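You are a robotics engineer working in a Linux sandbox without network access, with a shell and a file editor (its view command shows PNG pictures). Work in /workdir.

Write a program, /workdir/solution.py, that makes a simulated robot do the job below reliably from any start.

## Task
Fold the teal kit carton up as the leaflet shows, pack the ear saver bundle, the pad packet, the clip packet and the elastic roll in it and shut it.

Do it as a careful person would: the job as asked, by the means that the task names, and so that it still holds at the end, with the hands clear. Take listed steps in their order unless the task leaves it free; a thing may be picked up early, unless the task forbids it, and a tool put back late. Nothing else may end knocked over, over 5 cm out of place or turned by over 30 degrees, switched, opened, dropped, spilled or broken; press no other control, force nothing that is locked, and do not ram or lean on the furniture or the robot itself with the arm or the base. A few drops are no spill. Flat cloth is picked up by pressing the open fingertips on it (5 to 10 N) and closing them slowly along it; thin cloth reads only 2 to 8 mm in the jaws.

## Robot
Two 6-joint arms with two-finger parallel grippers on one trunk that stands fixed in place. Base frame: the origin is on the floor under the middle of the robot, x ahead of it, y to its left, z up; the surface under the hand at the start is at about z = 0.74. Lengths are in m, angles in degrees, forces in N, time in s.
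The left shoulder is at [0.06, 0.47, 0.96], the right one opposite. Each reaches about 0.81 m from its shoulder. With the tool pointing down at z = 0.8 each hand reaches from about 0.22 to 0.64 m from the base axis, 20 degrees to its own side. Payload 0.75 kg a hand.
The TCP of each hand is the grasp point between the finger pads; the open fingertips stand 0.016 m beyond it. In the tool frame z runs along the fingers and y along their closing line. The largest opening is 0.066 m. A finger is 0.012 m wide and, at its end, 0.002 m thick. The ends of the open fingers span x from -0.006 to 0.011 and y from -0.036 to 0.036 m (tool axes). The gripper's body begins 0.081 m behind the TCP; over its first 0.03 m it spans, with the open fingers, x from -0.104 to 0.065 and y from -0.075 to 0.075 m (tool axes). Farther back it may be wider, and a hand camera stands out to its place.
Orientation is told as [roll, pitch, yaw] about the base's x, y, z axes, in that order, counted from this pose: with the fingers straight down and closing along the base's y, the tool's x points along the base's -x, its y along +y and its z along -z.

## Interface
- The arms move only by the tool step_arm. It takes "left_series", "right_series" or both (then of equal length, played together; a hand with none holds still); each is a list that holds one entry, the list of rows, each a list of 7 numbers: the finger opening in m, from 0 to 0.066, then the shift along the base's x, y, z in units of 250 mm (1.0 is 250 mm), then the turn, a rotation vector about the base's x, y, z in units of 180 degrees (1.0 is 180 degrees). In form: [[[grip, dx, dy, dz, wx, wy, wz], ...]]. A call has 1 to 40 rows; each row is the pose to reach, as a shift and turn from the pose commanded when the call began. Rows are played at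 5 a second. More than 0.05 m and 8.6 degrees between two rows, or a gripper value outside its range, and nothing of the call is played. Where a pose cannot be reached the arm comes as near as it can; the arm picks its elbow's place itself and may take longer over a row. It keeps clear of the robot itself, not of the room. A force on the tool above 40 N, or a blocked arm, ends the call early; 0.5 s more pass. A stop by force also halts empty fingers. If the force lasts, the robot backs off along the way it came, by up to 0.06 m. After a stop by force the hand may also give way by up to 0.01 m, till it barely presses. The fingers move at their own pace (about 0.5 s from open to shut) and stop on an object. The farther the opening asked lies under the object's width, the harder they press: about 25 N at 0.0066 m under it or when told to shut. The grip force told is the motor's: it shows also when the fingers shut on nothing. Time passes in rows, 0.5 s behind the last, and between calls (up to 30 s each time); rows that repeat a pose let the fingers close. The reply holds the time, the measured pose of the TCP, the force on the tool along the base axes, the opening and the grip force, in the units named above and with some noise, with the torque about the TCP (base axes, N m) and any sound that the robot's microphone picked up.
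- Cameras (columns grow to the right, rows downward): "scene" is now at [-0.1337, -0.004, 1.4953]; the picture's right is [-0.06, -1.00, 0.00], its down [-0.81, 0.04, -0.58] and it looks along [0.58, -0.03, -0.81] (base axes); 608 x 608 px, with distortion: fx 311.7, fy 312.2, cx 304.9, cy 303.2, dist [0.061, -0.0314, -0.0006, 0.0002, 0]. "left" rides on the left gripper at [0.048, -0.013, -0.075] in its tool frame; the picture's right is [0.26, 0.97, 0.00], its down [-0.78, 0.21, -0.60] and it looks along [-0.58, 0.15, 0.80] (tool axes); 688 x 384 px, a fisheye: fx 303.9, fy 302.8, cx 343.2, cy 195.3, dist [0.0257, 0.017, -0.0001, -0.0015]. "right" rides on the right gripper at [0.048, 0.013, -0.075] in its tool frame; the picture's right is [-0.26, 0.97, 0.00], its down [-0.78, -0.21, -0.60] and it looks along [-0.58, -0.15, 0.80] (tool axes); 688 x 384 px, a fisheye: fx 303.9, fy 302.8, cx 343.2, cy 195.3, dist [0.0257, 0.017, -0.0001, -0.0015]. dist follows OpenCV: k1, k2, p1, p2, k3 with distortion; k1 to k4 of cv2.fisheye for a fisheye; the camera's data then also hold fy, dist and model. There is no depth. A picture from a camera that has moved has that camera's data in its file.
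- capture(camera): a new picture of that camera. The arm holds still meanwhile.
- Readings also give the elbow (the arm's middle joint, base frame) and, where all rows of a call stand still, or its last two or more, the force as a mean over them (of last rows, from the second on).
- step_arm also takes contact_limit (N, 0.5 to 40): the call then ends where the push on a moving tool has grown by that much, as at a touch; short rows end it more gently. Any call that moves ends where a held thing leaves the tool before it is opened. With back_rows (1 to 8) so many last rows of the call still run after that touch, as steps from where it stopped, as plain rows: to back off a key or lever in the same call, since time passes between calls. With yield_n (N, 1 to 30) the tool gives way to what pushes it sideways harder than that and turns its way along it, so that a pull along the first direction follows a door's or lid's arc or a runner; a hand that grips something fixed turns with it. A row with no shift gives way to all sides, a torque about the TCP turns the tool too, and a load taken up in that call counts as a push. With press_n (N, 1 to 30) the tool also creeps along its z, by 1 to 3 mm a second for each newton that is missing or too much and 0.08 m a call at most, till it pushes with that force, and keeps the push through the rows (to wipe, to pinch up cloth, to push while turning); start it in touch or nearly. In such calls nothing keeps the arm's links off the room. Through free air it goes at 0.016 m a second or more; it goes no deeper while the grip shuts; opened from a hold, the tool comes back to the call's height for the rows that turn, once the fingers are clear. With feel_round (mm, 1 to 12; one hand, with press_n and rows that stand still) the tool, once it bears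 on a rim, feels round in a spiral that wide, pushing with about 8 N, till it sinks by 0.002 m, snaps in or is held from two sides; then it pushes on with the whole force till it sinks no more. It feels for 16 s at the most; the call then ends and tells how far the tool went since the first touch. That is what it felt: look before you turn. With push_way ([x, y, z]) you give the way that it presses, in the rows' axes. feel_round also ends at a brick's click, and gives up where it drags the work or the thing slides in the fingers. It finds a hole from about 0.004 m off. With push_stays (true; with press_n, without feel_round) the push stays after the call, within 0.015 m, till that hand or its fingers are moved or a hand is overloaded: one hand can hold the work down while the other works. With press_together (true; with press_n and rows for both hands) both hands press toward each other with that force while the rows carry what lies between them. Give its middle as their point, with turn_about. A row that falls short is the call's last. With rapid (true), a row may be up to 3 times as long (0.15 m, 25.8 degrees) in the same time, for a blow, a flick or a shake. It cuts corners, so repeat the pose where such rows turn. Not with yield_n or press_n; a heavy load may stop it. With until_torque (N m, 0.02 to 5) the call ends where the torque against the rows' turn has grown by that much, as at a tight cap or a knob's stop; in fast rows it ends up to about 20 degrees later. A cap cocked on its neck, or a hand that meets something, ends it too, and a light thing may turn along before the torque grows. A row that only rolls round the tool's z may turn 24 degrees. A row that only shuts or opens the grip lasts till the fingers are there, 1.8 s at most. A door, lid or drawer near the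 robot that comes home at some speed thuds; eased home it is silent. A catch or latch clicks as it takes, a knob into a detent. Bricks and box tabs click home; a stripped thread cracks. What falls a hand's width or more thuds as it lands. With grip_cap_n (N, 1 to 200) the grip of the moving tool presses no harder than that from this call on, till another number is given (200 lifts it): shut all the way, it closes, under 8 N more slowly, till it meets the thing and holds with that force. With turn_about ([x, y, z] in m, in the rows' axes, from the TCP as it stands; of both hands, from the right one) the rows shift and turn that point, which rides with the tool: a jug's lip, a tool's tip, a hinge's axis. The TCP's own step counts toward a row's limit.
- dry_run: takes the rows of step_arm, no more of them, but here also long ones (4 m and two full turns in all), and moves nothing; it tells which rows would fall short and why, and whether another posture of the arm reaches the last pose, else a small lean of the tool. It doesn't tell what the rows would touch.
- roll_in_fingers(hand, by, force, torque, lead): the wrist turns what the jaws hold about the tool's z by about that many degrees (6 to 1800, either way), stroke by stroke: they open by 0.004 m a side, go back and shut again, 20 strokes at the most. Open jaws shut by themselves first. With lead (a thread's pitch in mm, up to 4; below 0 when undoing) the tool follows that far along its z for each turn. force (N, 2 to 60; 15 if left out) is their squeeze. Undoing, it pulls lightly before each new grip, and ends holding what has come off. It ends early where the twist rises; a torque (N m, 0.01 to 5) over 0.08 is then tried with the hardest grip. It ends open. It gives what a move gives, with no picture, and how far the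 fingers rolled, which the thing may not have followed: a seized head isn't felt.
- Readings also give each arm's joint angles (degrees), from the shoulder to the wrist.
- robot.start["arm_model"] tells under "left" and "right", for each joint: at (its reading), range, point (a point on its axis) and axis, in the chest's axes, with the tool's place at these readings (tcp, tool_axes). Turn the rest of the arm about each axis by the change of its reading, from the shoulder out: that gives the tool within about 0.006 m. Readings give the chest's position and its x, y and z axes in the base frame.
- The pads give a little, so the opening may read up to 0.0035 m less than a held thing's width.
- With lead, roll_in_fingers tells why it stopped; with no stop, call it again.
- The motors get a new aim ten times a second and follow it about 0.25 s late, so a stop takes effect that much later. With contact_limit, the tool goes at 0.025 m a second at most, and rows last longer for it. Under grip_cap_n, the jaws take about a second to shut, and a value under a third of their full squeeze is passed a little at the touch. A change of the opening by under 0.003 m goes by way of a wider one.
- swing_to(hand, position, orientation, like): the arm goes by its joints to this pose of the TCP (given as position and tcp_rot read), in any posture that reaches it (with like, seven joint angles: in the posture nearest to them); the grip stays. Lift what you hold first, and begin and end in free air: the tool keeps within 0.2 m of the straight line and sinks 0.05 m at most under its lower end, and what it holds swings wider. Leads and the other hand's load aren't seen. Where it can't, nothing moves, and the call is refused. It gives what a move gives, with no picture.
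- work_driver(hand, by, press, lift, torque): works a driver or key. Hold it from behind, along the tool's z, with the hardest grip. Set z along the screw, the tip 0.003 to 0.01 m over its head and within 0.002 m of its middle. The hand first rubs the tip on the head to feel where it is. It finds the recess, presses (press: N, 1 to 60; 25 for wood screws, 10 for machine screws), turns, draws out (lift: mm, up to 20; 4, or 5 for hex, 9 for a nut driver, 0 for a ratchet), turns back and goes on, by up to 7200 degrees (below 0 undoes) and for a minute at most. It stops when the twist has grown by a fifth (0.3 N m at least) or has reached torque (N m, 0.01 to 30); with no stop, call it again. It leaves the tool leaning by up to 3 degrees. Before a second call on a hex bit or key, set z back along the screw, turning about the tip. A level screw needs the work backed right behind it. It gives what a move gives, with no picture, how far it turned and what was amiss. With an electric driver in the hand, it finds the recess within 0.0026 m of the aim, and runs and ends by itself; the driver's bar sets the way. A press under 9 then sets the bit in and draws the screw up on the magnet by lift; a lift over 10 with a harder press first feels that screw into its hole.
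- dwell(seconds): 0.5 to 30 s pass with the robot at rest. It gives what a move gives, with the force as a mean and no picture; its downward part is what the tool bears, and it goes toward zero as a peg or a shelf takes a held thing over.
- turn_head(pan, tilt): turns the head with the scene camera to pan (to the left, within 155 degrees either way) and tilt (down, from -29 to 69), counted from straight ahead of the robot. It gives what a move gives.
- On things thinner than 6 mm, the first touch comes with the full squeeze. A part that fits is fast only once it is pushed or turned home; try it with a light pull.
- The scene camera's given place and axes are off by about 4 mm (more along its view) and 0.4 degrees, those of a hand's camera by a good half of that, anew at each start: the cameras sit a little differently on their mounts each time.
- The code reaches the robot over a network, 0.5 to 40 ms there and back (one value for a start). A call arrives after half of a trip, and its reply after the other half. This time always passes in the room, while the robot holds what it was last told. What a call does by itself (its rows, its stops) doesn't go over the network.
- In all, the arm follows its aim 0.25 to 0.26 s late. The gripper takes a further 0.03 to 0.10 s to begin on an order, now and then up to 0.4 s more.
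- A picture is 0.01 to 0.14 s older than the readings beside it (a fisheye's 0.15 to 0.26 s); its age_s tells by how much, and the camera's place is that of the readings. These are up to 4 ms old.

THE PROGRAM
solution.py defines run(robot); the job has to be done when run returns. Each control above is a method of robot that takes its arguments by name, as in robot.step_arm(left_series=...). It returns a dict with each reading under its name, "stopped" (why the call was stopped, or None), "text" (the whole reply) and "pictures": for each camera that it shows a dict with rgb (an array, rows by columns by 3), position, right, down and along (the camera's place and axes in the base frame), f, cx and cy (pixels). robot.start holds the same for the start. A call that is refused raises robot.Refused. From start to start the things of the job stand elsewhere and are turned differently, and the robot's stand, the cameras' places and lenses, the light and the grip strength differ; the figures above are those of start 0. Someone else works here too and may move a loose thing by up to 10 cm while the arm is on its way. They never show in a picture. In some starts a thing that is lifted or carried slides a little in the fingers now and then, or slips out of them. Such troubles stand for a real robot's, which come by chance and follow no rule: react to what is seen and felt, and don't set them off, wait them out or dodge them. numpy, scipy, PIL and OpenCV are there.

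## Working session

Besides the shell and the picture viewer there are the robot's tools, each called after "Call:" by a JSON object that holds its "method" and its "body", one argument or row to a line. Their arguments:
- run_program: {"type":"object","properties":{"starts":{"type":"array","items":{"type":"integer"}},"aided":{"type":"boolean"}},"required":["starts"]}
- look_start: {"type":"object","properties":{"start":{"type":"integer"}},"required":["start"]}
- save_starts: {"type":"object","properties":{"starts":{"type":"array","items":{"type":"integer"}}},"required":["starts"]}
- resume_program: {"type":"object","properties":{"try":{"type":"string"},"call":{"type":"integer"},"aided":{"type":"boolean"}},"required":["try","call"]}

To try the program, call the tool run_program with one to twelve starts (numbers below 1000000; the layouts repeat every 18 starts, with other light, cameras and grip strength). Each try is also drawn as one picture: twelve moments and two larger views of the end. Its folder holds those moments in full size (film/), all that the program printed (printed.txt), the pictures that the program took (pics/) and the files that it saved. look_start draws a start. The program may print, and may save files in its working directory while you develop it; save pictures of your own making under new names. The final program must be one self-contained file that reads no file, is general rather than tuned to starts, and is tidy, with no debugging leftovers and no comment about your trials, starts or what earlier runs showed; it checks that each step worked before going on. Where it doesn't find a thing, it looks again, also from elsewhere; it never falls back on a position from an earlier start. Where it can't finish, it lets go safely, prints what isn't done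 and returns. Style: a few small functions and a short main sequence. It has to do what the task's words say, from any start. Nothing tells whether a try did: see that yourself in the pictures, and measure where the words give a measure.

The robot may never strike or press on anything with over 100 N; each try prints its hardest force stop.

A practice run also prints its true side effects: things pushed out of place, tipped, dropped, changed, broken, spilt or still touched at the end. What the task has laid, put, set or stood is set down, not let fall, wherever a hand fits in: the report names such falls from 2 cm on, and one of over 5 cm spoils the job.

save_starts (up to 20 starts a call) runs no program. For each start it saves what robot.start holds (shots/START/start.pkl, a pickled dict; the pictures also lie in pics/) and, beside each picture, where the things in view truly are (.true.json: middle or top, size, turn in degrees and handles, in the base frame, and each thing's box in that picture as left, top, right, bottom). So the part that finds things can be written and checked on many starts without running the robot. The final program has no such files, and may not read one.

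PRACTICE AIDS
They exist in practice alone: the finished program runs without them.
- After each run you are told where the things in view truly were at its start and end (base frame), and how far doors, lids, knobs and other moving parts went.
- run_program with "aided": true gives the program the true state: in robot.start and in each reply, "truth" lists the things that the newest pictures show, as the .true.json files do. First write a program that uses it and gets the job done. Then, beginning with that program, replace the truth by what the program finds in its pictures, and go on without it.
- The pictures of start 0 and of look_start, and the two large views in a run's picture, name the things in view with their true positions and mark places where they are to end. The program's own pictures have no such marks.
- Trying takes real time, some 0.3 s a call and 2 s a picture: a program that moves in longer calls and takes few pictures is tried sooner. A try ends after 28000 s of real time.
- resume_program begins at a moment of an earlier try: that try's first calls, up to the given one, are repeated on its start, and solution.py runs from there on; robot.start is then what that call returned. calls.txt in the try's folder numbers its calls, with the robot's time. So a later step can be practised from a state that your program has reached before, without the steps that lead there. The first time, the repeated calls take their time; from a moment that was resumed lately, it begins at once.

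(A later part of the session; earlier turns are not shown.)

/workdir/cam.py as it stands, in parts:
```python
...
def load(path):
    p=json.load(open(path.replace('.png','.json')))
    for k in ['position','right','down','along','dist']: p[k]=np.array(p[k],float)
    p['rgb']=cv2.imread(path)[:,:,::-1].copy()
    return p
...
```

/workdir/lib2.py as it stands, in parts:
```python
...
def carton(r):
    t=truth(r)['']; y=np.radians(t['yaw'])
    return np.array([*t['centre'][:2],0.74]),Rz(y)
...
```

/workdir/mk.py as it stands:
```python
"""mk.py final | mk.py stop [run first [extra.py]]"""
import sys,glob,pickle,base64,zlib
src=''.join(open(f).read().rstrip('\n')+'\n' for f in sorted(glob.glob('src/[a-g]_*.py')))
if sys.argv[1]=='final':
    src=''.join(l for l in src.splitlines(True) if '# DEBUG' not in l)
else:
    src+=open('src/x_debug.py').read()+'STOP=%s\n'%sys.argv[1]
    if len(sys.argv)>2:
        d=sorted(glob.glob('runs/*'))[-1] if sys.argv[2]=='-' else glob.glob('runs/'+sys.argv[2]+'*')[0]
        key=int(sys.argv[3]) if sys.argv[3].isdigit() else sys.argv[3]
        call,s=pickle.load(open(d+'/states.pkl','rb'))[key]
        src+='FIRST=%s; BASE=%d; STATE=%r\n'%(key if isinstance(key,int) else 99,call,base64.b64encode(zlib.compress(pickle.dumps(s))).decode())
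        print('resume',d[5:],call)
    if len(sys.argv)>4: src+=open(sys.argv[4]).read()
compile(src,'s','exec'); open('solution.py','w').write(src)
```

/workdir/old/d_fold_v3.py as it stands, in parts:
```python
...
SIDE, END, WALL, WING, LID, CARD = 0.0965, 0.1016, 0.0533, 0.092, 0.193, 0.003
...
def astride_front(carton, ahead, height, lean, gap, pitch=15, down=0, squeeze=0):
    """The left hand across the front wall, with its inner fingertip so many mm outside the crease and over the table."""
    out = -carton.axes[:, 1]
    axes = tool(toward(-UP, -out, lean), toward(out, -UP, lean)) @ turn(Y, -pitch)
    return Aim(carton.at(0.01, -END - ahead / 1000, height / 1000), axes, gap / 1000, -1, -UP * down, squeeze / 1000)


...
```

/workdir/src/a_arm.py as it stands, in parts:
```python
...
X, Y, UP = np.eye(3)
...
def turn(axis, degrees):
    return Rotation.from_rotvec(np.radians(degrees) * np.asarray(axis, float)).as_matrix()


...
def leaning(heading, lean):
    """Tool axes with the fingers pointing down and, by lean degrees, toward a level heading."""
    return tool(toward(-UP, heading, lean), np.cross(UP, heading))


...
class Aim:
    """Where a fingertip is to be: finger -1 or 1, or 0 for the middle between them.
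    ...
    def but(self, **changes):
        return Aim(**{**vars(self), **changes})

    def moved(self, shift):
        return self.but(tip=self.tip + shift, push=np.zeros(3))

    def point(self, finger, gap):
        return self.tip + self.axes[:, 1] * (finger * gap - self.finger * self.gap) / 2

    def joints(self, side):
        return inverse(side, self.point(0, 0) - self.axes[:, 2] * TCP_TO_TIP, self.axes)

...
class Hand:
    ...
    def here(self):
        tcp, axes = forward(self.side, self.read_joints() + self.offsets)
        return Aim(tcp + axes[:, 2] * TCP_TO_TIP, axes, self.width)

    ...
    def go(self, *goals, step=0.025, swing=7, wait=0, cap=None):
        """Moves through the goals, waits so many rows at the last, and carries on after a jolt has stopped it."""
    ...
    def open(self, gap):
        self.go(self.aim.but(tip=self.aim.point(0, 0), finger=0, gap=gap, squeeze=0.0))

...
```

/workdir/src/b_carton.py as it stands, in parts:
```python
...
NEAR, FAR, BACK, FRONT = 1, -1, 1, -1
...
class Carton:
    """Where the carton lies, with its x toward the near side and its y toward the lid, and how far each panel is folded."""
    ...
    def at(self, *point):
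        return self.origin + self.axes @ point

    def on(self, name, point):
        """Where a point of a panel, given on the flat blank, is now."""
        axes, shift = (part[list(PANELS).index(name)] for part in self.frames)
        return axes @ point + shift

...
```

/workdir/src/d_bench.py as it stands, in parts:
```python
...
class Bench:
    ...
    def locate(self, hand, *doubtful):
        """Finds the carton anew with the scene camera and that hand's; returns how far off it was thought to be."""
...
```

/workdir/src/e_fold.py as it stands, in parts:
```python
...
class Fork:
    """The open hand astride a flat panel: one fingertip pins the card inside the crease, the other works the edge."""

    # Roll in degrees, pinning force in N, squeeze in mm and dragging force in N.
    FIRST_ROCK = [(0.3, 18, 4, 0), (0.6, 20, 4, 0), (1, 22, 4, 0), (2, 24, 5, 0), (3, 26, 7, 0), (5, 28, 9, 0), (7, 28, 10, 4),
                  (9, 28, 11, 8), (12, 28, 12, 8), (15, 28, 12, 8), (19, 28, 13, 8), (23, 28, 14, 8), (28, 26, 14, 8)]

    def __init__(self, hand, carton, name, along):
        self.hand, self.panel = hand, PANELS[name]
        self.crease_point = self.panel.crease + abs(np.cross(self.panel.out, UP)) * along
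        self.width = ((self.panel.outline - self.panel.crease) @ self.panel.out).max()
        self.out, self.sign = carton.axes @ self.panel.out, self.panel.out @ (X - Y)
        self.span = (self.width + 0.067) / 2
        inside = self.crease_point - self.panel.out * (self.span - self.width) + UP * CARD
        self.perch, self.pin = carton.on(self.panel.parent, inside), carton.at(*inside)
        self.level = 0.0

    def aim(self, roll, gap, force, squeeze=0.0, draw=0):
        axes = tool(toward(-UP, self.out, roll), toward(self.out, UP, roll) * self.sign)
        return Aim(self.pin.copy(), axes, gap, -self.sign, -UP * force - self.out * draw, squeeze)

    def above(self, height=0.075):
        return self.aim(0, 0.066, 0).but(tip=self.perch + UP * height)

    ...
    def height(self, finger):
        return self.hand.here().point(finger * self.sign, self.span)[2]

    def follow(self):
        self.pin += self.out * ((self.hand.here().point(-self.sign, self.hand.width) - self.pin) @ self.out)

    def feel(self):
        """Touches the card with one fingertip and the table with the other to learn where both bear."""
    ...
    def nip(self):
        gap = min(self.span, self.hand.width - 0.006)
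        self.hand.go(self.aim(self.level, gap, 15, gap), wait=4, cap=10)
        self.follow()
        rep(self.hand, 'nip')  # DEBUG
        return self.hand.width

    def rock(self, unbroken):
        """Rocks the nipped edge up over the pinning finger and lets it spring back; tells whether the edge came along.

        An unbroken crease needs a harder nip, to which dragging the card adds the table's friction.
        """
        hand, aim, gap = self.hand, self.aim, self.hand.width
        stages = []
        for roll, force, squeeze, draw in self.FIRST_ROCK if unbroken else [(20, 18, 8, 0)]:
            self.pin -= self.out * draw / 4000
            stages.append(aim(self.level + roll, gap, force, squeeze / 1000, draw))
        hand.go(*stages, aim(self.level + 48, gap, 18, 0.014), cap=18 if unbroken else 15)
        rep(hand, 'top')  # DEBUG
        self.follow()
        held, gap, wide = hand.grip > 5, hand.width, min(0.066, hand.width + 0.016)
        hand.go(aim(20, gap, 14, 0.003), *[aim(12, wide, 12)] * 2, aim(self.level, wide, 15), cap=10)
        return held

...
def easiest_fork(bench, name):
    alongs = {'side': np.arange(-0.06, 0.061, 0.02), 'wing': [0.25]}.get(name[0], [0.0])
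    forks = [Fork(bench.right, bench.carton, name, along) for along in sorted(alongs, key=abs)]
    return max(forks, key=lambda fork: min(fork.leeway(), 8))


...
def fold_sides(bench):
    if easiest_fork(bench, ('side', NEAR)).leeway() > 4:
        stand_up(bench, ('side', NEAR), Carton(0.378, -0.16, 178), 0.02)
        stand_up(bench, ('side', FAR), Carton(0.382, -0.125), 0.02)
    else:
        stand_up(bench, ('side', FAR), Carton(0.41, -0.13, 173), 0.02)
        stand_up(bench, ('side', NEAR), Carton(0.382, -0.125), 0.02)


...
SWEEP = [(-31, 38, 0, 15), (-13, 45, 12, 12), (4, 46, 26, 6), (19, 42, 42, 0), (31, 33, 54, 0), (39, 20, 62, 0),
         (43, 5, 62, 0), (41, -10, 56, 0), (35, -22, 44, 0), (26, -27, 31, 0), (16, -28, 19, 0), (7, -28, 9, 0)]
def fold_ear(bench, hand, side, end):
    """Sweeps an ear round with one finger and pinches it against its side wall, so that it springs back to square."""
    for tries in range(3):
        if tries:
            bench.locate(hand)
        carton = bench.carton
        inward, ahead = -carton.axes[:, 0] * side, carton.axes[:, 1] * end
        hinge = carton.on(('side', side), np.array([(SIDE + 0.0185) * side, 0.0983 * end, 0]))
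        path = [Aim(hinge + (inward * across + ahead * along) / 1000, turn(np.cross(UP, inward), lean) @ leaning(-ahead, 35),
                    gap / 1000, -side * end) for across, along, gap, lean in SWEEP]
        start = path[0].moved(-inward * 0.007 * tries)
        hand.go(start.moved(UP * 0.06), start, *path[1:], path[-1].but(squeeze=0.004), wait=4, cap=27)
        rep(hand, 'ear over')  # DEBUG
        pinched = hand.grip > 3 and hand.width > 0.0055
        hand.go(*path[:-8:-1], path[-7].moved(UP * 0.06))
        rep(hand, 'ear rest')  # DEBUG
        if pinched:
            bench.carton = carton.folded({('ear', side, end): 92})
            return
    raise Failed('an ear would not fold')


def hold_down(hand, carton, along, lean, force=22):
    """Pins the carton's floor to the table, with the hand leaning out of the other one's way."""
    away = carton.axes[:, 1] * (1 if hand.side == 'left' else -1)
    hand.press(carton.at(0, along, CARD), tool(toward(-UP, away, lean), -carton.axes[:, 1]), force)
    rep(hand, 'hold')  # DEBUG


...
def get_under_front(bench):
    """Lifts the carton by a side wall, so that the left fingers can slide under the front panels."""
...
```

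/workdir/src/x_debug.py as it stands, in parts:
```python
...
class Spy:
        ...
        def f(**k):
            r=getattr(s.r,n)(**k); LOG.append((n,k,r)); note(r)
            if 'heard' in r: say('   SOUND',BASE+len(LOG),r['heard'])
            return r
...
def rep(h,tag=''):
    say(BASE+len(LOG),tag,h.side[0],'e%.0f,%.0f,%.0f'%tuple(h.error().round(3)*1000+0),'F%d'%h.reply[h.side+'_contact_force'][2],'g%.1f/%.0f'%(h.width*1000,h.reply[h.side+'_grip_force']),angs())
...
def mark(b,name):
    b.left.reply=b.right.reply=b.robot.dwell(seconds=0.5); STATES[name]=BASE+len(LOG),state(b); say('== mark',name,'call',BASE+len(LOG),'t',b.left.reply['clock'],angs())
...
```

```bash
cd /workdir && cat $(ls -d runs/*|tail -1)/out.txt
```

```text
64 see 438,-231/168.9 err -6,-3/-1.1 rs=-0(0)
68 table 0.9 card 2.9 level -2.4 r e-2,-2,0 F13 g65.8/0 C444,-228,741/170/0
69 nip r e-3,-1,0 F14 g58.5/9 
STOP 18 stopped in row 10 (right hand): the force on the tool passed its limit at 40 N (
73 top r e0,-1,-4 F9 g43.4/0 C457,-228,741/170/0
76 rest r e-1,0,-1 F-4 g66.0/0 
79 see 450,-229/169.7 err -6,-2/-1.3 rs=0(0)
82 see 450,-230/169.7 err -6,-3/-1.3 rs=0(0)
86 table 0.5 card 2.8 level -2.9 r e-2,-1,0 F9 g66.0/0 
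87 nip r e-3,-1,0 F13 g58.8/9 C455,-227,741/171/0
STOP 18 stopped in row 10 (right hand): the force on the tool passed its limit at 40 N (
91 top r e-1,-1,-4 F10 g43.9/0 C468,-226,741/171/0
94 rest r e0,0,-1 F0 g66.0/0 
97 see 461,-228/171.1 err -6,-3/-0.9 rs=0(0)
100 see 461,-228/171.0 err -6,-3/-1.0 rs=0(0)
104 table 0.3 card 2.7 level -2.8 r e-2,-1,0 F12 g65.8/0 
105 nip r e-4,-1,0 F13 g55.9/9 C466,-225,741/172/0
106 top r e2,0,-1 F13 g49.4/16 rs=47 C482,-226,741/172/0
108 nip r e0,-1,1 F9 g47.1/9 rs=18 C477,-226,741/172/0
109 top r e2,-1,1 F15 g45.2/16 rs=67 
111 nip r e0,-1,1 F9 g40.3/7 rs=34 C471,-225,741/172/0
STOP 10 stopped in row 9 (right hand): the held thing left the tool; the commanded pose 
115 top r e2,-1,-3 F11 g26.8/3 rs=99 C466,-225,741/172/0
STOP 12 stopped in row 4 (right hand): the held thing left the tool; the commanded pose 
STOP 11 stopped in row 3 (right hand): the held thing left the tool; the commanded pose 
123 face r e-3,0,1 F12 g2.1/33 rs=132 C461,-224,741/172/0
125 carried r e2,0,4 F3 g1.8/33 rs=89 C386,-159,742/178/0
129 over r e-4,0,3 F16 g21.8/7 rbe=-30 rs=148 rfe=-30 C385,-156,741/179/0
131 rest r e0,-1,-2 F-3 g60.3/0 rbe=-12 rs=86 rfe=-12 C389,-157,741/179/0
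134 see 384,-159/178.0 err -5,-2/-1.0 ls=1(1) rbe=1(-12) rfe=1(-12)
138 table -0.1 card 2.6 level -2.5 r e-2,-1,0 F13 g66.0/0 
139 nip r e-1,-1,0 F11 g61.1/9 
STOP 18 stopped in row 12 (right hand): the force on the tool passed its limit at 40 N (
143 top r e-6,-4,-5 F13 g45.8/0 C367,-160,741/178/0
146 rest r e0,-1,-2 F-1 g65.8/0 C365,-158,741/178/0
149 see 360,-159/177.3 err -5,-1/-0.7 ls=1(0) rbe=1(-12) rfe=1(-12)
152 see 360,-159/177.3 err -5,-1/-0.7 ls=1(0) rbe=1(-12) rfe=1(-12)
156 table 0.1 card 2.6 level -2.6 r e-2,-1,0 F13 g65.8/0 
157 nip r e-1,-1,0 F9 g60.1/9 
158 top r e-6,-4,-5 F12 g44.7/0 C344,-159,741/177/0
161 rest r e0,0,-1 F-1 g66.0/0 
164 see 338,-159/176.8 err -5,-1/-0.2 ls=1(0) rbe=1(-12) rfe=1(-12)
167 see 338,-159/176.8 err -5,-1/-0.2 ls=0(0) rbe=1(-12) rfe=1(-12)
171 table 0.1 card 2.6 level -2.3 r e-3,-1,0 F11 g66.0/0 
172 nip r e-1,-1,0 F11 g61.4/8 
173 top r e-3,-5,-3 F16 g51.0/0 ls=12 C322,-159,741/176/0
176 rest r e-1,0,-1 F-1 g66.0/0 
179 see 316,-158/176.0 err -5,-0/-1.0 ls=9(12) rbe=1(-12) rfe=1(-12)
182 see 316,-159/176.0 err -5,-1/-1.0 ls=10(12) rbe=1(-12) rfe=1(-12)
186 table 0.2 card 2.7 level -2.6 r e-2,-2,0 F11 g65.8/0 
187 nip r e-1,-1,0 F9 g57.7/8 
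188 top r e-5,-4,-2 F18 g47.6/16 ls=61 C301,-160,741/176/0
190 nip r e-4,-2,0 F13 g43.2/10 ls=29 C304,-159,741/177/0
191 top r e-3,-1,1 F15 g40.3/13 ls=78 
193 nip r e-6,-1,0 F17 g36.9/7 ls=42 
194 face r e2,-2,1 F8 g2.1/33 ls=130 C309,-159,741/176/0
196 carried r e-1,0,2 F2 g1.8/33 ls=90 C386,-123,742/180/0
200 over r e3,-1,4 F11 g22.1/6 ls=143 lbe=-16 lfe=-16 C384,-124,741/180/0
202 rest r e0,0,-1 F0 g59.8/0 ls=84 lbe=-2 lfe=-2 C380,-125,741/180/0
== mark 4 call 203 t 348.1 
206 see 377,-126/179.3 err -3,-1/-0.7 rs=83(85) ls=85(84) rbe=1(-12) rfe=1(-12)
209 hold l e0,2,0 F17 g0.0/0 
211 see 376,-129/179.4 err -4,-4/-0.6 rfe=1(-12)
212 ear over r e0,-1,1 F0 g6.0/11 rs=85 ls=86 lbe=172 
213 ear rest r e-2,0,-1 F-3 g61.9/0 ls=82 lbe=94 
STOP 30 stopped in row 14 (right hand): the force on the tool passed its limit at 57 N (
STOP 18 stopped in row 16 (right hand): the held thing left the tool; the commanded pose
224 ear over r e2,-1,0 F0 g5.7/2 rbe=172 rs=87 C381,-116,741/182/0
225 ear rest r e0,0,-2 F-4 g62.4/0 rbe=102 rs=83 
227 see 377,-119/181.1 err -4,-3/-0.9 rbe=-8(102) rfe=1(-12)
228 ear over r e0,0,-1 F0 g6.0/13 rbe=172 rs=88 
229 ear rest r e0,-1,-1 F-3 g61.9/0 rbe=103 rs=84 
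233 hold r e-1,0,0 F15 g0.0/26 C377,-111,741/182/0
235 see 371,-112/181.6 err -6,-1/-0.4 rbe=92(103)
236 ear over l e0,0,1 F-1 g6.0/11 ls=87 lfe=172 
237 ear rest l e-1,-1,-1 F-3 g61.6/0 ls=82 lfe=94 
238 ear over l e1,0,0 F1 g6.2/5 rs=88 rfe=172 C377,-113,741/182/0
239 ear rest l e0,0,-1 F-1 g62.4/0 rs=84 rfe=94 
== mark 5 call 241 t 433.6 C373,-116,742/182/0
245 see 368,-118/181.7 err -5,-2/-0.3 rbe=92(103)
249 under l e2,6,-3 F0 g0.0/0 C374,-119,757/181/7
254 see 369,-122/181.0 err -4,-1/-1.0 rbe=92(103)
256 hold r e0,-1,0 F20 g0.0/26 rs=87 fw=5 wt=2 iw=2 C373,-123,741/182/0
257 rolled l e3,-15,38 F23 g39.0/24 fw=88 wt=17 iw=100 ls=92 lfe=108 
258 pinch l e3,-16,38 F24 g33.5/33 wt=3 iw=116 lfe=105 
261 drawn l e4,-20,32 F19 g7.8/33 rfe=90 fw=90 bw=-4 wt=58 iw=121 ls=90 lfe=90 C384,-41,751/180/6
== mark 6 call 262 t 479.1 
264 hold r e-2,0,0 F16 g0.0/26 bw=0 wt=60 C383,-37,741/180/0
265 shear l e4,-24,29 F18 g9.1/33 wt=64 iw=115 
STOP 9 stopped in row 9 (left hand): the force on the tool passed its limit at 40 N (th
STOP 4 stopped in row 4 (left hand): the force on the tool passed its limit at 40 N (th
STOP 4 stopped in row 4 (left hand): the force on the tool passed its limit at 44 N (th
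STOP 4 stopped in row 4 (left hand): the force on the tool passed its limit at 44 N (th
STOP 4 stopped in row 4 (left hand): the force on the tool passed its limit at 41 N (th
FAILED the left arm is blocked
```

```bash
cd /workdir && cat > ex.py <<'E'
def hs(f,tag): rep(f.hand,'%s pin %.1f out %.1f in %.1f a %.1f'%(tag,(f.height(-1)-.74)*1e3,(f.hand.here().point(f.sign,f.hand.width)[2]-.74)*1e3,-(f.hand.here().point(-f.sign,f.hand.width)-f.ref-TRUE['']['centre'])@f.out*1e3,TRUE['right side']['now']))
def EXTRA(b):
    h=b.right; N=('side',NEAR)
    h.go(easiest_fork(b,N).above()); b.locate(h); f=easiest_fork(b,N); f.ref=b.carton.at(*f.crease_point)-TRUE['']['centre']; rel=f.pin-TRUE['']['centre']
    f.feel()
    for cap,force,rolls in [(8,15,(5,10)),(11,15,(5,10)),(14,20,(5,10)),(17,25,(5,10)),(22,25,(5,10)),(11,20,(1,2,4,7,10)),(14,20,(1,2,4,7,10)),(17,25,(1,2,4,7,10))]:
        gap=f.nip(); hs(f,'nip')
        h.go(*[f.aim(f.level+r,gap,force,.012) for r in rolls],cap=cap); hs(f,'   cap %d %d'%(cap,len(rolls)))
        f.follow(); h.go(f.aim(2,.066,5),f.aim(2,.066,0).moved(UP*.003))
        f.pin[:2]=(rel+TRUE['']['centre'])[:2]
        h.go(f.aim(2,.066,0).moved(UP*.003),f.aim(f.level+1,.066,15),step=.003)
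E
python3 mk.py 0 054 3 ex.py; python3 - <<'E'
import pickle
s,L=pickle.load(open('/workdir/runs/059_start108/log.pkl','rb'))
for i,(n,k,r) in enumerate(L,60):
    if r.get('stopped') and i in (70,140,214,217,218,219,220): print(i,n,r['stopped'][:400],r['right_position'],r['right_joint angles'],r['right_contact_force'])
E
```

```text
resume 054_start108 59
70 step_arm stopped in row 10 (right hand): the force on the tool passed its limit at 40 N (the readings are from after the stop); the commanded pose is now the measured one [0.3283, -0.2011, 0.7616] [43.2, 28.9, 0.0, 112.0, 5.5, 41.0, -40.0] [2.4, 3.9, 5.0]
140 step_arm stopped in row 12 (right hand): the force on the tool passed its limit at 40 N (the readings are from after the stop); the commanded pose is now the measured one [0.487, -0.1538, 0.768] [39.9, 43.9, 0.0, 81.2, -12.7, 45.7, -40.1] [-11.8, -10.4, 1.7]
214 step_arm stopped in row 14 (right hand): the force on the tool passed its limit at 57 N (the readings are from after the stop); the commanded pose is now the measured one [0.2504, -0.2755, 0.7765] [20.2, 19.1, 0.0, 143.1, 66.9, 39.5, -127.9] [7.3, 1.6, -9.1]
218 step_arm stopped in row 16 (right hand): the held thing left the tool; the commanded pose is now the measured one [0.2783, -0.2066, 0.7689] [35.5, 21.1, 0.0, 138.8, 91.4, 25.9, -140.6] [-4.8, -0.3, 3.7]
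220 swing_to stopped (right hand): the held thing left the tool; the commanded pose is now the measured one [0.2784, -0.2074, 0.7688] [35.5, 21.1, 0.0, 138.6, 90.2, 25.9, -139.2] [1.8, 0.7, -1.2]
```

View /workdir/runs/059_start108/film.png

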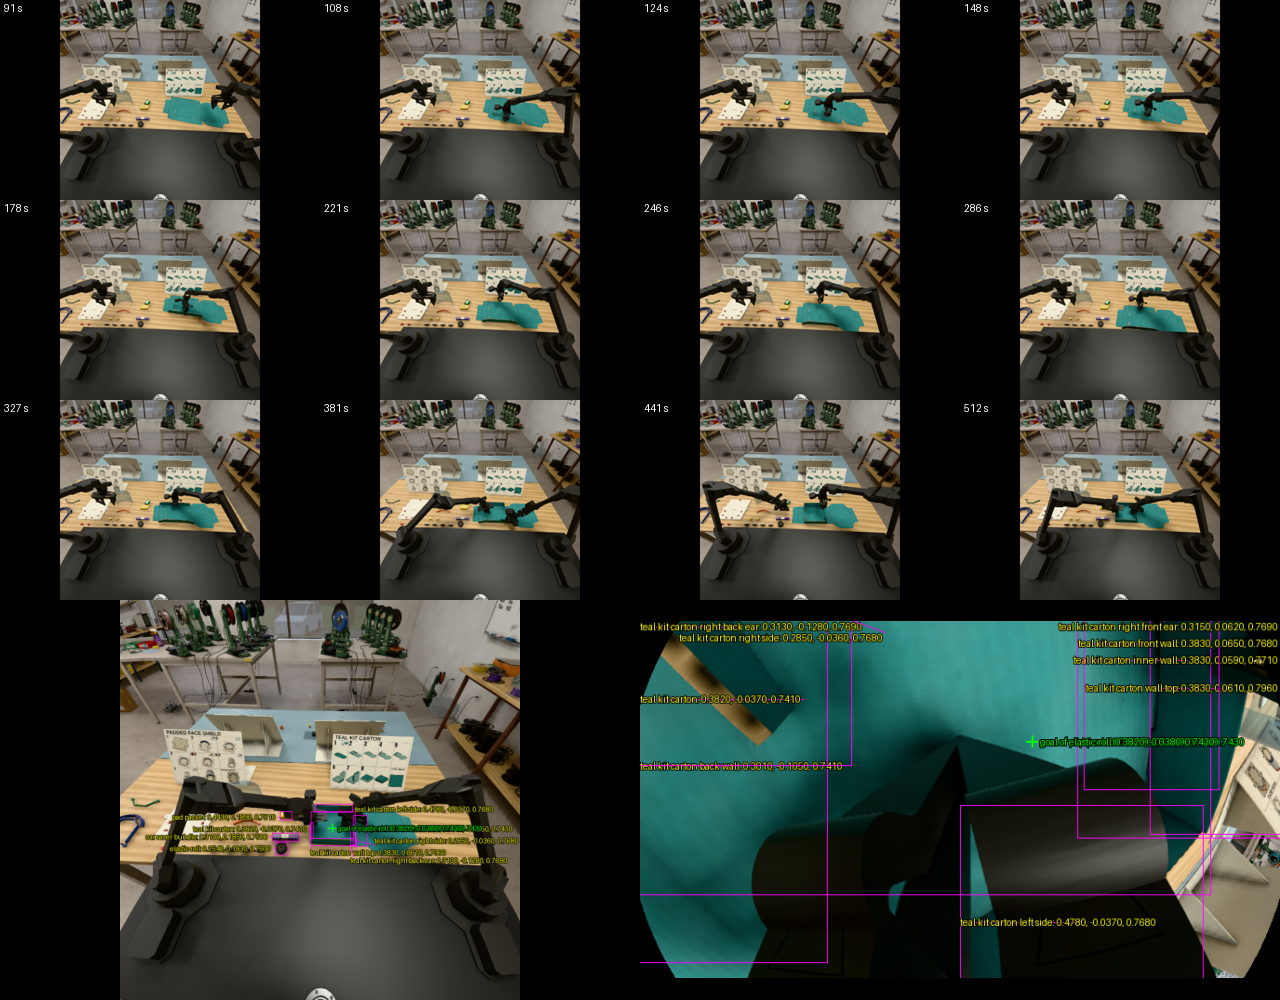

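Call:
{"method": "resume_program", "body": {
  "try": "054_start108",
  "call": 59,
  "aided": true
}}

```text
start 108: the program ran to its end; ended at 177 s after 47 calls; force stops 2, the hardest at 40 N; side effects: kit box is still touched; picture: runs/060_start108/film.png
truly, at the start (base frame, m): teal kit carton middle [0.444, -0.228, 0.741], turned 170.0 degrees; ear saver bundle middle [0.297, 0.033, 0.75], turned 141.0 degrees; teal kit carton inside top [0.444, -0.23, 0.743], turned 170.0 degrees; pad packet middle [0.518, 0.07, 0.751], turned 31.0 degrees; clip packet middle [0.508, 0.167, 0.751], turned -26.0 degrees; elastic roll middle [0.254, 0.193, 0.75], turned -111.0 degrees; wide pad middle [0.245, 0.28, 0.749], turned -85.0 degrees; shield visor middle [0.499, 0.39, 0.82], turned -93.0 degrees; chin guard middle [0.391, 0.39, 0.747], turned -88.0 degrees; wide pad middle [0.245, 0.35, 0.749], turned -88.0 degrees; teal kit carton inner wall middle [0.478, -0.044, 0.741], turned to 0.0 degrees (shut 90.0, open 0.0); teal kit carton right side middle [0.323, -0.206, 0.741], turned to 0.0 degrees (shut 90.0, open 0.0); teal kit carton right front ear middle [0.346, -0.081, 0.741], turned to -0.0 degrees (shut 90.0, open 0.0); teal kit carton wall top middle [0.472, -0.073, 0.741], turned to -0.0 degrees (shut 90.0, open 0.0); temple pad middle [0.3, 0.415, 0.749], turned -86.0 degrees; teal kit carton front wall middle [0.467, -0.102, 0.741], turned to -0.0 degrees (shut 90.0, open 0.0)
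truly, at the end (base frame, m): teal kit carton middle [0.45, -0.22, 0.741], turned 170.0 degrees; ear saver bundle middle [0.31, 0.185, 0.75], turned 91.0 degrees; teal kit carton inside top [0.45, -0.222, 0.743], turned 170.0 degrees; pad packet middle [0.443, 0.189, 0.751], turned -90.0 degrees; clip packet middle [0.508, 0.167, 0.751], turned -26.0 degrees; elastic roll middle [0.254, 0.193, 0.75], turned -111.0 degrees; teal kit carton right side middle [0.329, -0.2, 0.742], turned to 0.2 degrees (shut 90.0, open 0.0); teal kit carton right back ear middle [0.308, -0.325, 0.742], turned to 0.5 degrees (shut 90.0, open 0.0); teal kit carton right front ear middle [0.35, -0.074, 0.742], turned to 0.2 degrees (shut 90.0, open 0.0); teal kit carton back wall middle [0.429, -0.347, 0.741], turned to 0.0 degrees (shut 90.0, open 0.0); teal kit carton front wall middle [0.472, -0.094, 0.742], turned to 0.1 degrees (shut 90.0, open 0.0); teal kit carton wall top middle [0.477, -0.064, 0.742], turned to -0.0 degrees (shut 90.0, open 0.0); temple pad middle [0.3, 0.415, 0.749], turned -86.0 degrees; teal kit carton inner wall middle [0.482, -0.035, 0.742], turned to -0.0 degrees (shut 90.0, open 0.0); wide pad middle [0.245, 0.42, 0.749], turned -94.0 degrees; temple pad middle [0.3, 0.48, 0.749], turned -93.0 degrees
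truly, parts that move: teal kit carton inner wall turns from 90 (shut) to 0 (open) degrees: 0 at the start, 0 to 0 on the way, -0 at the end; teal kit carton right side turns from 90 (shut) to 0 (open) degrees: 0 at the start, 0 to 10.8 on the way, 0.2 at the end; teal kit carton right front ear turns from 90 (shut) to 0 (open) degrees: -0 at the start, -0 to 0.2 on the way, 0.2 at the end; teal kit carton wall top turns from 90 (shut) to 0 (open) degrees: -0 at the start, -0 to -0 on the way, -0 at the end; teal kit carton front wall turns from 90 (shut) to 0 (open) degrees: -0 at the start, -0 to 0.2 on the way, 0.1 at the end; teal kit carton right lid wing turns from 90 (shut) to 0 (open) degrees: 0 at the start, 0 to 0 on the way, 0 at the end; teal kit carton right back ear turns from 90 (shut) to 0 (open) degrees: 0 at the start, 0 to 0.5 on the way, 0.5 at the end; teal kit carton back wall turns from 90 (shut) to 0 (open) degrees: -0 at the start, -0 to 0.1 on the way, 0 at the end
```

```bash
cd /workdir && cat $(ls -d runs/*|tail -1)/out.txt
```

```text
64 see 438,-231/168.9 err -6,-3/-1.1
68 table 0.8 card 2.8 level -2.8 r e-2,-1,0 F13 g65.8/0 C444,-228,741/170/0
69 nip r e-4,-1,0 F17 g57.2/9 
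69 nip pin 2.8 out 0.1 in 3.2 a -0.0 r e-4,-1,0 F17 g57.2/9 
70    cap 8 2 pin 2.8 out 10.0 in 3.5 a 10.6 r e0,-2,0 F12 g56.9/7 rs=11 
73 nip r e-3,-2,0 F15 g59.0/9 rs=0 
73 nip pin 2.8 out 0.2 in 4.9 a 0.0 r e-3,-2,0 F15 g59.0/9 
74    cap 11 2 pin 2.9 out 10.2 in 1.8 a 10.8 r e-2,-2,0 F10 g55.1/7 rs=11 
77 nip r e-4,-1,0 F15 g58.0/9 rs=0 C447,-227,741/170/0
77 nip pin 2.7 out -0.0 in 3.6 a 0.0 r e-4,-1,0 F15 g58.0/9 
78    cap 14 2 pin 2.7 out 9.8 in 4.0 a 10.6 r e0,-2,0 F15 g57.7/11 rs=11 
81 nip r e-2,-2,0 F16 g58.0/9 rs=0 
81 nip pin 2.9 out 0.3 in 3.8 a 0.0 r e-2,-2,0 F16 g58.0/9 
82    cap 17 2 pin 2.3 out 9.4 in -0.4 a 10.2 r e-2,-2,0 F19 g53.3/16 rs=10 
85 nip r e-3,-2,0 F14 g59.0/9 rs=0 C448,-225,741/170/0
85 nip pin 2.8 out 0.2 in 5.5 a 0.1 r e-3,-2,0 F14 g59.0/9 
86    cap 22 2 pin 2.0 out 9.0 in -2.9 a 9.7 r e-3,-2,-1 F18 g50.4/12 rs=10 
STOP 9 stopped in row 2 (right hand): the force on the tool passed its limit at 40 N (t
92 nip r e-4,-1,0 F13 g57.7/8 rs=0 C449,-223,741/170/0
92 nip pin 2.7 out 0.2 in 4.0 a 0.2 r e-4,-1,0 F13 g57.7/8 
93    cap 11 5 pin 2.8 out 9.7 in 3.0 a 10.4 r e-1,-2,0 F14 g56.4/10 rs=10 
96 nip r e-4,-2,0 F13 g58.5/7 rs=0 
96 nip pin 2.9 out 0.3 in 4.9 a 0.0 r e-4,-2,0 F13 g58.5/7 
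97    cap 14 5 pin 2.7 out 10.0 in 3.6 a 10.7 r e-1,-3,0 F16 g56.7/11 rs=11 
100 nip r e-4,-1,0 F15 g59.0/10 rs=-0 C448,-220,741/171/0
100 nip pin 2.8 out 0.2 in 6.1 a -0.0 r e-4,-1,0 F15 g59.0/10 
101    cap 17 5 pin 2.1 out 9.0 in -2.7 a 10.1 r e-3,-2,-1 F18 g51.0/14 rs=10 C450,-221,741/171/0
STOP 9 stopped in row 2 (right hand): the force on the tool passed its limit at 40 N (t
```

```bash
cd /workdir && cat > t.py <<'E'
import glob,numpy as np,pickle
src=''.join(open(f).read() for f in sorted(glob.glob('src/[a-g]_*.py')))
exec(''.join(l for l in src.splitlines(True) if '# DEBUG' not in l))
s,L=pickle.load(open('runs/060_start108/log.pkl','rb'))
s=pickle.load(open(glob.glob('shots/*/start.pkl')[0],'rb'))
am=s['arm_model']['right']; print([j['range'] for j in am['joints']] if 'joints' in am else am.keys())
np.set_printoptions(suppress=True,precision=0,linewidth=200)
for cx,cy in [(.382,-.125),(.39,-.115),(.4,-.115)]:
  carton=Carton(cx,cy,180,{('side',1):85,('side',-1):85})
  for hand,end,leans in (('right',1,(35,25,15)),('left',-1,(35,))):
    for ln in leans:
      for side in (1,-1):
        if hand=='right' and side==-1: continue
        inward, ahead = -carton.axes[:, 0] * side, carton.axes[:, 1] * end
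        hinge = carton.on(('side', side), np.array([(SIDE + 0.0185) * side, 0.0983 * end, 0]))
        q=np.array([Aim(hinge + (inward * across + ahead * along) / 1000, turn(np.cross(UP, inward), lean) @ leaning(-ahead, ln),gap / 1000, -side * end).joints(hand) for across, along, gap, lean in SWEEP])
        print(cx,cy,hand,ln,side,q.min(0),q.max(0))
  q=np.array([astride_front(carton, *stage).joints('left') for stage in [(8, 78, 45, 50, 0),(-10, 75, 45, 62, 0), (-28, 66, 42, 66, 5), (-40, 56, 35, 66, 10, 6), (-42, 44, 22, 60, 15, 10),(-36, 30, 10, 48, 15, 10), (-26, 18, 0, 32, 15, 8), (-17, 8, 0, 22, 15, 4)]]); print('front',q.min(0),q.max(0))
E
python3 t.py; grep -n "def roll_front_wall" -A32 old/d_fold_v3.py
```

```text
dict_keys(['at', 'range', 'point', 'axis', 'slides', 'tcp', 'tool_axes'])
0.382 -0.125 right 35 1 [  18.   19.  136.   69.   29. -151.] [  34.   22.  145.   91.   41. -128.]
0.382 -0.125 right 25 1 [  24.   15.  133.   53.   22. -125.] [  39.   20.  143.   67.   37. -108.]
0.382 -0.125 right 15 1 [ 30.  14. 127.  27.  22. -88.] [ 44.  20. 139.  35.  38. -70.]
0.382 -0.125 left 35 1 [-61.  34.  91. -70.  20.  72.] [-54.  42. 109. -49.  33.  98.]
0.382 -0.125 left 35 -1 [-44.  51.  45. -41.  29.  63.] [-38.  64.  73. -33.  50.  86.]
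front [-63.  37.  54. -73.  18. -70.] [-45.  57.  97.  15.  63.  15.]
0.39 -0.115 right 35 1 [  19.   20.  134.   68.   28. -148.] [  34.   23.  143.   89.   41. -126.]
0.39 -0.115 right 25 1 [  25.   16.  130.   52.   22. -122.] [  40.   21.  140.   65.   38. -104.]
0.39 -0.115 right 15 1 [ 31.  16. 125.  26.  23. -86.] [ 44.  21. 136.  34.  39. -69.]
0.39 -0.115 left 35 1 [-59.  34.  93. -71.  21.  75.] [-52.  42. 110. -50.  34. 100.]
0.39 -0.115 left 35 -1 [-43.  51.  46. -42.  30.  65.] [-37.  64.  73. -33.  50.  88.]
front [-62.  37.  56. -72.  19. -69.] [-44.  56.  97.  15.  62.  16.]
0.4 -0.115 right 35 1 [  19.   20.  132.   66.   29. -146.] [  33.   24.  141.   86.   42. -124.]
0.4 -0.115 right 25 1 [  25.   17.  128.   50.   23. -120.] [  38.   22.  138.   62.   39. -103.]
0.4 -0.115 right 15 1 [ 30.  16. 123.  25.  24. -85.] [ 43.  22. 135.  33.  40. -69.]
0.4 -0.115 left 35 1 [-58.  34.  91. -69.  22.  74.] [-51.  42. 108. -49.  35.  99.]
0.4 -0.115 left 35 -1 [-42.  52.  41. -40.  31.  64.] [-36.  66.  70. -33.  53.  86.]
front [-61.  38.  54. -71.  20. -67.] [-43.  57.  95.  15.  63.  15.]
```

```bash
cd /workdir && python3 - <<'E'
import pickle,glob
s=pickle.load(open(glob.glob('shots/*/start.pkl')[0],'rb'))
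print(s['arm_model']['right']['range'])
E
ls old; grep -n "def .*front" -A26 old/d_fold_v3.py | head -90; cat runs/04[0]*/out.txt | tail -20
```

```text
[[-175.0, 175.0], [-104.0, 70.0], [0.0, 0.0], [2.0, 178.0], [-175.0, 175.0], [-105.0, 126.0], [-175.0, 175.0]]
c_see_v1.py
d_fold_v1.py
d_fold_v2.py
d_fold_v3.py
e1.py
e10.py
e11.py
e12.py
e13.py
e14.py
e15.py
e16.py
e17.py
e18.py
e19.py
e2.py
e20.py
e3.py
e4.py
e5.py
e6.py
e7.py
e8.py
e9.py
m_close.py
x_debug_v1.py
132:def astride_front(carton, ahead, height, lean, gap, pitch=15, down=0, squeeze=0):
133-    """The left hand across the front wall, with its inner fingertip so many mm outside the crease and over the table."""
134-    out = -carton.axes[:, 1]
135-    axes = tool(toward(-UP, -out, lean), toward(out, -UP, lean)) @ turn(Y, -pitch)
136-    return Aim(carton.at(0.01, -END - ahead / 1000, height / 1000), axes, gap / 1000, -1, -UP * down, squeeze / 1000)
137-
138-
139:def front_grip(carton, down=3):
140-    return astride_front(carton, -8, 8, 0, 10, down=down, squeeze=10)
141-
142-
143-def on_lid(carton, wall, lid, across, along, inside):
144-    """A point of the lid when the back wall and the lid are folded by so many degrees."""
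145-    back = carton.axes[:, 1]
146-    hinge = carton.at(across, END, CARD / 2) + toward(back, UP, wall) * WALL
147-    return hinge + toward(back, UP, wall + lid) * along + toward(UP, -back, wall + lid) * inside
148-
149-
150-def raise_back_wall(hand, carton):
151-    """Takes the lid by its near wing and swings it upright, drawn taut so that only the back wall's crease bends."""
152-    back = carton.axes[:, 1]
153-
154-    def grip(swing, gap=0.0):
155-        way = toward(back, UP, swing)
156-        return Aim(on_lid(carton, swing, 0, WING - 0.003, 0.115, 0.017), turn(way, -10) @ leaning(-back, 35 - 0.8 * swing),
157-                   gap, push=way * (0 if gap else 2))
158-
159-    hand.go(grip(0, 0.04).moved(UP * 0.06), grip(0, 0.04))
160-    hand.shut(14)
161-    rep(hand, 'wing held')  # DEBUG
162-    hand.go(*[grip(swing) for swing in range(10, 91, 10)], wait=20)
163-    rep(hand, 'lid lifted')  # DEBUG
164-    free = grip(36, 0.03)
165-    hand.go(*[grip(swing) for swing in (78, 64, 50, 36)], free, free, free.moved(-free.axes[:, 2] * 0.06))
--
177:def before_front(carton, ahead, height, down=0):
178-    return Aim(carton.at(0, -END - ahead / 1000, height / 1000), leaning(carton.axes[:, 1], 47), 0.066, push=-UP * down)
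STOP 8 stopped in row 8 (left hand): the force on the tool passed its limit at 40 N (th
13 top pressed l e-1,1,-0 F10,-24,30 g0.0/0 wt=86 iw=93 fw=90 rfe=90 rs=90 ls=90 C372,-128,742/182/0
14  l e0,-0,-1 F11,-20,-1 g0.0/0 C370,-125,742/182/0
17 turned l e-0,-1,1 F0,-3,1 g8.4/30 C344,-33,742/180/0
table 0.7407 card 0.7433 level -2.7
24 nip r e-2,-2,-0 F-1,-1,16 g54.7/8 llw=3 lbe=60 C343,-33,742/180/0
25 top 0 r e-4,-2,-3 F4,4,13 g40.8/0 llw=0 C342,-33,742/179/0
27 nip r e-3,-1,0 F2,0,18 g50.9/9 llw=4 
28 top 0 r e-5,-1,-3 F2,0,13 g37.0/0 llw=0 C341,-33,742/178/0
30 nip r e-5,0,-0 F-0,1,18 g48.5/8 llw=3 C340,-33,742/178/0
31 top 0 r e-5,-0,-4 F4,2,12 g34.3/0 llw=0 C339,-33,742/178/0
33 nip r e-5,0,-0 F-2,1,20 g45.1/9 llw=3 C338,-33,742/178/0
34 top 0 r e-5,1,-4 F2,2,16 g31.4/0 llw=0 C337,-34,742/177/0
36 nip r e-5,1,-0 F4,2,20 g42.5/9 llw=2 
37 top 0 r e-4,2,-4 F6,6,11 g28.8/0 llw=0 
39 nip r e-4,-1,-0 F1,0,20 g42.5/8 llw=3 C336,-34,742/176/0
40 top 0 r e-5,-0,-4 F3,2,11 g28.3/0 llw=0 
42 nip r e-3,-1,-0 F0,0,19 g42.7/8 llw=3 C335,-34,742/176/0
43 top 0 r e-4,-0,-4 F6,4,10 g28.6/0 llw=0 
FAILED a panel would not come up
```

```bash
cd /workdir && python3 - <<'E'
p='src/e_fold.py'; s=open(p).read()
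a=s.index('    # Roll in degrees, pinning'); b=s.index('    def __init__')
s=s[:a]+'''    # Roll in degrees, squeeze in mm and drag in mm.
    FIRST_ROCK = [(2, 3, 0), (6, 3, 0), (6, 3, 2), (7, 5, 2), (8, 7, 2), (11, 8, 2), (15, 8, 2), (20, 9, 2), (26, 9, 2), (32, 10, 2)]

'''+s[b:]
a=s.index('        for roll, force, squeeze, draw in'); b=s.index("        rep(hand, 'top')")
s=s[:a]+'''        for roll, squeeze, drag in self.FIRST_ROCK if unbroken else [(20, 8, 0)]:
            self.pin -= self.out * drag / 1000
            stages.append(aim(self.level + roll, gap, 21 if unbroken else 15, squeeze / 1000, 3 * drag))
        hand.go(*stages, aim(self.level + 48, gap, 17, 0.012), cap=14)
'''+s[b:]
s=s.replace('Carton(0.382, -0.125)','Carton(0.388, -0.12)')
s=s.replace('''        hand.go(start.moved(UP * 0.06), start, *path[1:], path[-1].but(squeeze=0.004), wait=4, cap=27)
''','''        hand.go(start.moved(UP * 0.06), start)
        hand.go(*path[1:], path[-1].but(squeeze=0.005), step=0.012, wait=1, cap=27)
''')
s=s.replace("pinched = hand.grip > 3 and hand.width > 0.0055","pinched = hand.width > 0.005")
open(p,'w').write(s)
E
cat > ex.py <<'E'
def EXTRA(b):
    left=b.left
    get_under_front(b); b.locate(b.right); carton=b.carton
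    mark(b,'under')
    hold_down(b.right, carton, 0.04, 28, 25)
    for stage in [(96, 30, 45, 0, 0), (85, 48, 45, 0, 0), (60, 55, 45, 0, 0), (32, 70, 45, 20, 0), (8, 78, 45, 50, 0),
        (-10, 75, 45, 62, 0), (-28, 66, 42, 66, 5), (-40, 56, 35, 66, 10, 6), (-42, 44, 22, 60, 15, 10),
        (-36, 30, 10, 48, 15, 10), (-26, 18, 0, 32, 15, 8), (-17, 8, 0, 22, 15, 4)]:
        left.go(astride_front(carton,*stage), step=0.008, swing=4, cap=27); rep(left,str(stage[:4]))
E
python3 mk.py 5 054 3 ex.py
```

```text
resume 054_start108 59
```

Call:
{"method": "resume_program", "body": {
  "try": "054_start108",
  "call": 59,
  "aided": true
}}

```text
start 108: the program ran to its end; ended at 294 s after 117 calls; force stops 0; side effects: none; picture: runs/061_start108/film.png
truly, at the start (base frame, m): teal kit carton middle [0.444, -0.228, 0.741], turned 170.0 degrees; ear saver bundle middle [0.297, 0.033, 0.75], turned 141.0 degrees; teal kit carton inside top [0.444, -0.23, 0.743], turned 170.0 degrees; pad packet middle [0.518, 0.07, 0.751], turned 31.0 degrees; clip packet middle [0.508, 0.167, 0.751], turned -26.0 degrees; elastic roll middle [0.254, 0.193, 0.75], turned -111.0 degrees; wide pad middle [0.245, 0.28, 0.749], turned -85.0 degrees; shield visor middle [0.499, 0.39, 0.82], turned -93.0 degrees; chin guard middle [0.391, 0.39, 0.747], turned -88.0 degrees; wide pad middle [0.245, 0.35, 0.749], turned -88.0 degrees; teal kit carton inner wall middle [0.478, -0.044, 0.741], turned to 0.0 degrees (shut 90.0, open 0.0); teal kit carton right side middle [0.323, -0.206, 0.741], turned to 0.0 degrees (shut 90.0, open 0.0); teal kit carton right front ear middle [0.346, -0.081, 0.741], turned to -0.0 degrees (shut 90.0, open 0.0); teal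 kit carton wall top middle [0.472, -0.073, 0.741], turned to -0.0 degrees (shut 90.0, open 0.0); temple pad middle [0.3, 0.415, 0.749], turned -86.0 degrees; teal kit carton front wall middle [0.467, -0.102, 0.741], turned to -0.0 degrees (shut 90.0, open 0.0)
truly, at the end (base frame, m): teal kit carton middle [0.314, -0.159, 0.741], turned 177.0 degrees; ear saver bundle middle [0.31, 0.185, 0.75], turned 91.0 degrees; teal kit carton inside top [0.314, -0.16, 0.743], turned 177.0 degrees; pad packet middle [0.443, 0.189, 0.751], turned -90.0 degrees; clip packet middle [0.508, 0.167, 0.751], turned -26.0 degrees; elastic roll middle [0.254, 0.193, 0.75], turned -111.0 degrees; teal kit carton left side middle [0.437, -0.166, 0.742], turned to 0.3 degrees (shut 90.0, open 0.0); teal kit carton left front ear middle [0.444, -0.038, 0.742], turned to 0.4 degrees (shut 90.0, open 0.0); teal kit carton left back ear middle [0.43, -0.293, 0.742], turned to 0.4 degrees (shut 90.0, open 0.0); teal kit carton front wall middle [0.321, -0.031, 0.742], turned to 0.2 degrees (shut 90.0, open 0.0); teal kit carton back wall middle [0.307, -0.287, 0.742], turned to 0.0 degrees (shut 90.0, open 0.0); temple pad middle [0.3, 0.415, 0.749], turned -86.0 degrees; wide pad middle [0.245, 0.42, 0.749], turned -94.0 degrees; temple pad middle [0.3, 0.48, 0.749], turned -93.0 degrees; wide pad middle [0.245, 0.35, 0.749], turned -88.0 degrees; teal kit carton wall top middle [0.323, -0.001, 0.742], turned to -0.2 degrees (shut 90.0, open 0.0)
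truly, parts that move: teal kit carton inner wall turns from 90 (shut) to 0 (open) degrees: 0 at the start, -0.1 to 0 on the way, -0.1 at the end; teal kit carton right side turns from 90 (shut) to 0 (open) degrees: 0 at the start, 0 to 148.2 on the way, 85.1 at the end; teal kit carton right front ear turns from 90 (shut) to 0 (open) degrees: -0 at the start, -28.7 to -0 on the way, -12.5 at the end; teal kit carton wall top turns from 90 (shut) to 0 (open) degrees: -0 at the start, -0.2 to -0 on the way, -0.2 at the end; teal kit carton front wall turns from 90 (shut) to 0 (open) degrees: -0 at the start, -0 to 0.5 on the way, 0.2 at the end; teal kit carton right lid wing turns from 90 (shut) to 0 (open) degrees: 0 at the start, 0 to 0 on the way, 0 at the end; teal kit carton right back ear turns from 90 (shut) to 0 (open) degrees: 0 at the start, -28.7 to 0.3 on the way, -12.6 at the end; teal kit carton back wall turns from 90 (shut) to 0 (open) degrees: -0 at the start, -0 to 0.1 on the way, 0 at the end
```

```bash
cd /workdir && cat $(ls -d runs/*|tail -1)/out.txt
```

```text
64 see 438,-231/168.9 err -6,-3/-1.1 rs=0(0)
68 table 0.8 card 2.9 level -2.6 r e-2,-1,0 F13 g65.8/0 C444,-228,741/170/0
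69 nip r e-3,-1,0 F13 g58.8/9 
70 top r e-2,0,-3 F8 g46.3/0 C454,-229,741/169/0
73 rest r e1,-1,-1 F-1 g66.0/0 C452,-229,741/170/0
76 see 447,-231/169.3 err -5,-2/-0.7 rs=0(0)
80 table 0.4 card 2.9 level -3.0 r e-2,-2,0 F13 g65.8/0 
81 nip r e-4,-1,0 F14 g55.1/9 
82 top r e1,1,-3 F8 g42.4/0 rs=4 C466,-228,741/170/0
85 rest r e0,0,-2 F-3 g65.8/0 C462,-229,741/171/0
88 see 457,-231/170.0 err -5,-2/-1.0 rs=3(4)
91 see 457,-231/170.0 err -5,-2/-1.0 rs=3(4)
95 table 0.6 card 2.7 level -2.7 r e-2,-1,0 F13 g65.5/0 
96 nip r e-3,-1,0 F14 g58.8/9 
97 top r e-1,1,-2 F12 g49.1/9 rs=50 C480,-230,741/171/0
99 nip r e1,-1,0 F10 g45.5/8 rs=22 C475,-230,741/171/0
100 top r e2,-1,1 F16 g43.9/12 rs=71 
102 nip r e1,-2,1 F10 g38.2/7 rs=37 C469,-229,741/172/0
STOP 10 stopped in row 10 (right hand): the held thing left the tool; the commanded pose
106 top r e0,-2,-3 F18 g25.5/0 rs=102 C462,-230,741/171/0
108 face r e-3,0,1 F12 g1.8/33 rs=134 C457,-228,741/171/0
110 carried r e3,1,4 F2 g1.8/33 rs=89 C387,-159,741/178/0
114 over r e-2,0,3 F17 g22.1/6 rbe=-29 rs=148 rfe=-29 C386,-156,741/179/0
116 rest r e0,0,-1 F-1 g59.8/0 rbe=-13 rs=86 rfe=-12 C390,-157,741/179/0
119 see 385,-158/177.8 err -5,-1/-1.2 ls=1(0) rbe=1(-13) rfe=0(-12)
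123 table 0.0 card 2.4 level -2.7 r e-2,-2,0 F13 g65.5/0 
124 nip r e0,-1,0 F11 g59.5/8 
125 top r e-4,-2,-3 F13 g46.5/0 C373,-157,741/178/0
128 rest r e0,0,-1 F-2 g66.0/0 
131 see 368,-158/177.5 err -5,-1/-0.5 ls=1(0) rbe=1(-13) rfe=-0(-12)
134 see 368,-159/177.5 err -5,-2/-0.5 ls=1(0) rbe=1(-13) rfe=-1(-12)
138 table 0.2 card 2.8 level -2.4 r e-1,-2,0 F11 g65.8/0 
139 nip r e-1,-2,0 F11 g60.1/8 
140 top r e-5,-3,-3 F15 g47.3/0 C354,-158,741/178/0
143 rest r e-1,-1,-2 F-1 g63.4/0 C353,-156,741/178/0
146 see 348,-158/177.2 err -5,-2/-0.8 ls=1(0) rbe=1(-13) rfe=-2(-12)
149 see 348,-159/177.2 err -5,-3/-0.8 ls=1(0) rbe=1(-13) rfe=-3(-12)
153 table 0.3 card 2.7 level -2.3 r e-2,-1,0 F13 g66.0/0 
154 nip r e-1,-1,0 F11 g60.6/8 
155 top r e-5,-3,-4 F13 g47.1/0 C336,-158,741/177/0
158 rest r e-1,-2,-2 F-2 g66.0/0 C334,-158,741/177/0
161 see 328,-160/176.8 err -6,-2/-0.2 ls=1(0) rbe=1(-13) rfe=-5(-12)
164 see 329,-160/176.7 err -5,-2/-0.3 ls=1(0) rbe=-0(-13)
168 table 0.2 card 2.6 level -2.5 r e-2,-1,0 F12 g66.0/0 
169 nip r e-1,-1,0 F9 g60.3/9 
170 top r e-4,-3,-4 F13 g46.8/0 C316,-159,741/177/0
173 rest r e0,0,-1 F-2 g65.8/0 C314,-159,741/177/0
176 see 309,-160/176.1 err -5,-1/-0.9 ls=0(0) rbe=-0(-13)
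FAILED a panel would not come up
```

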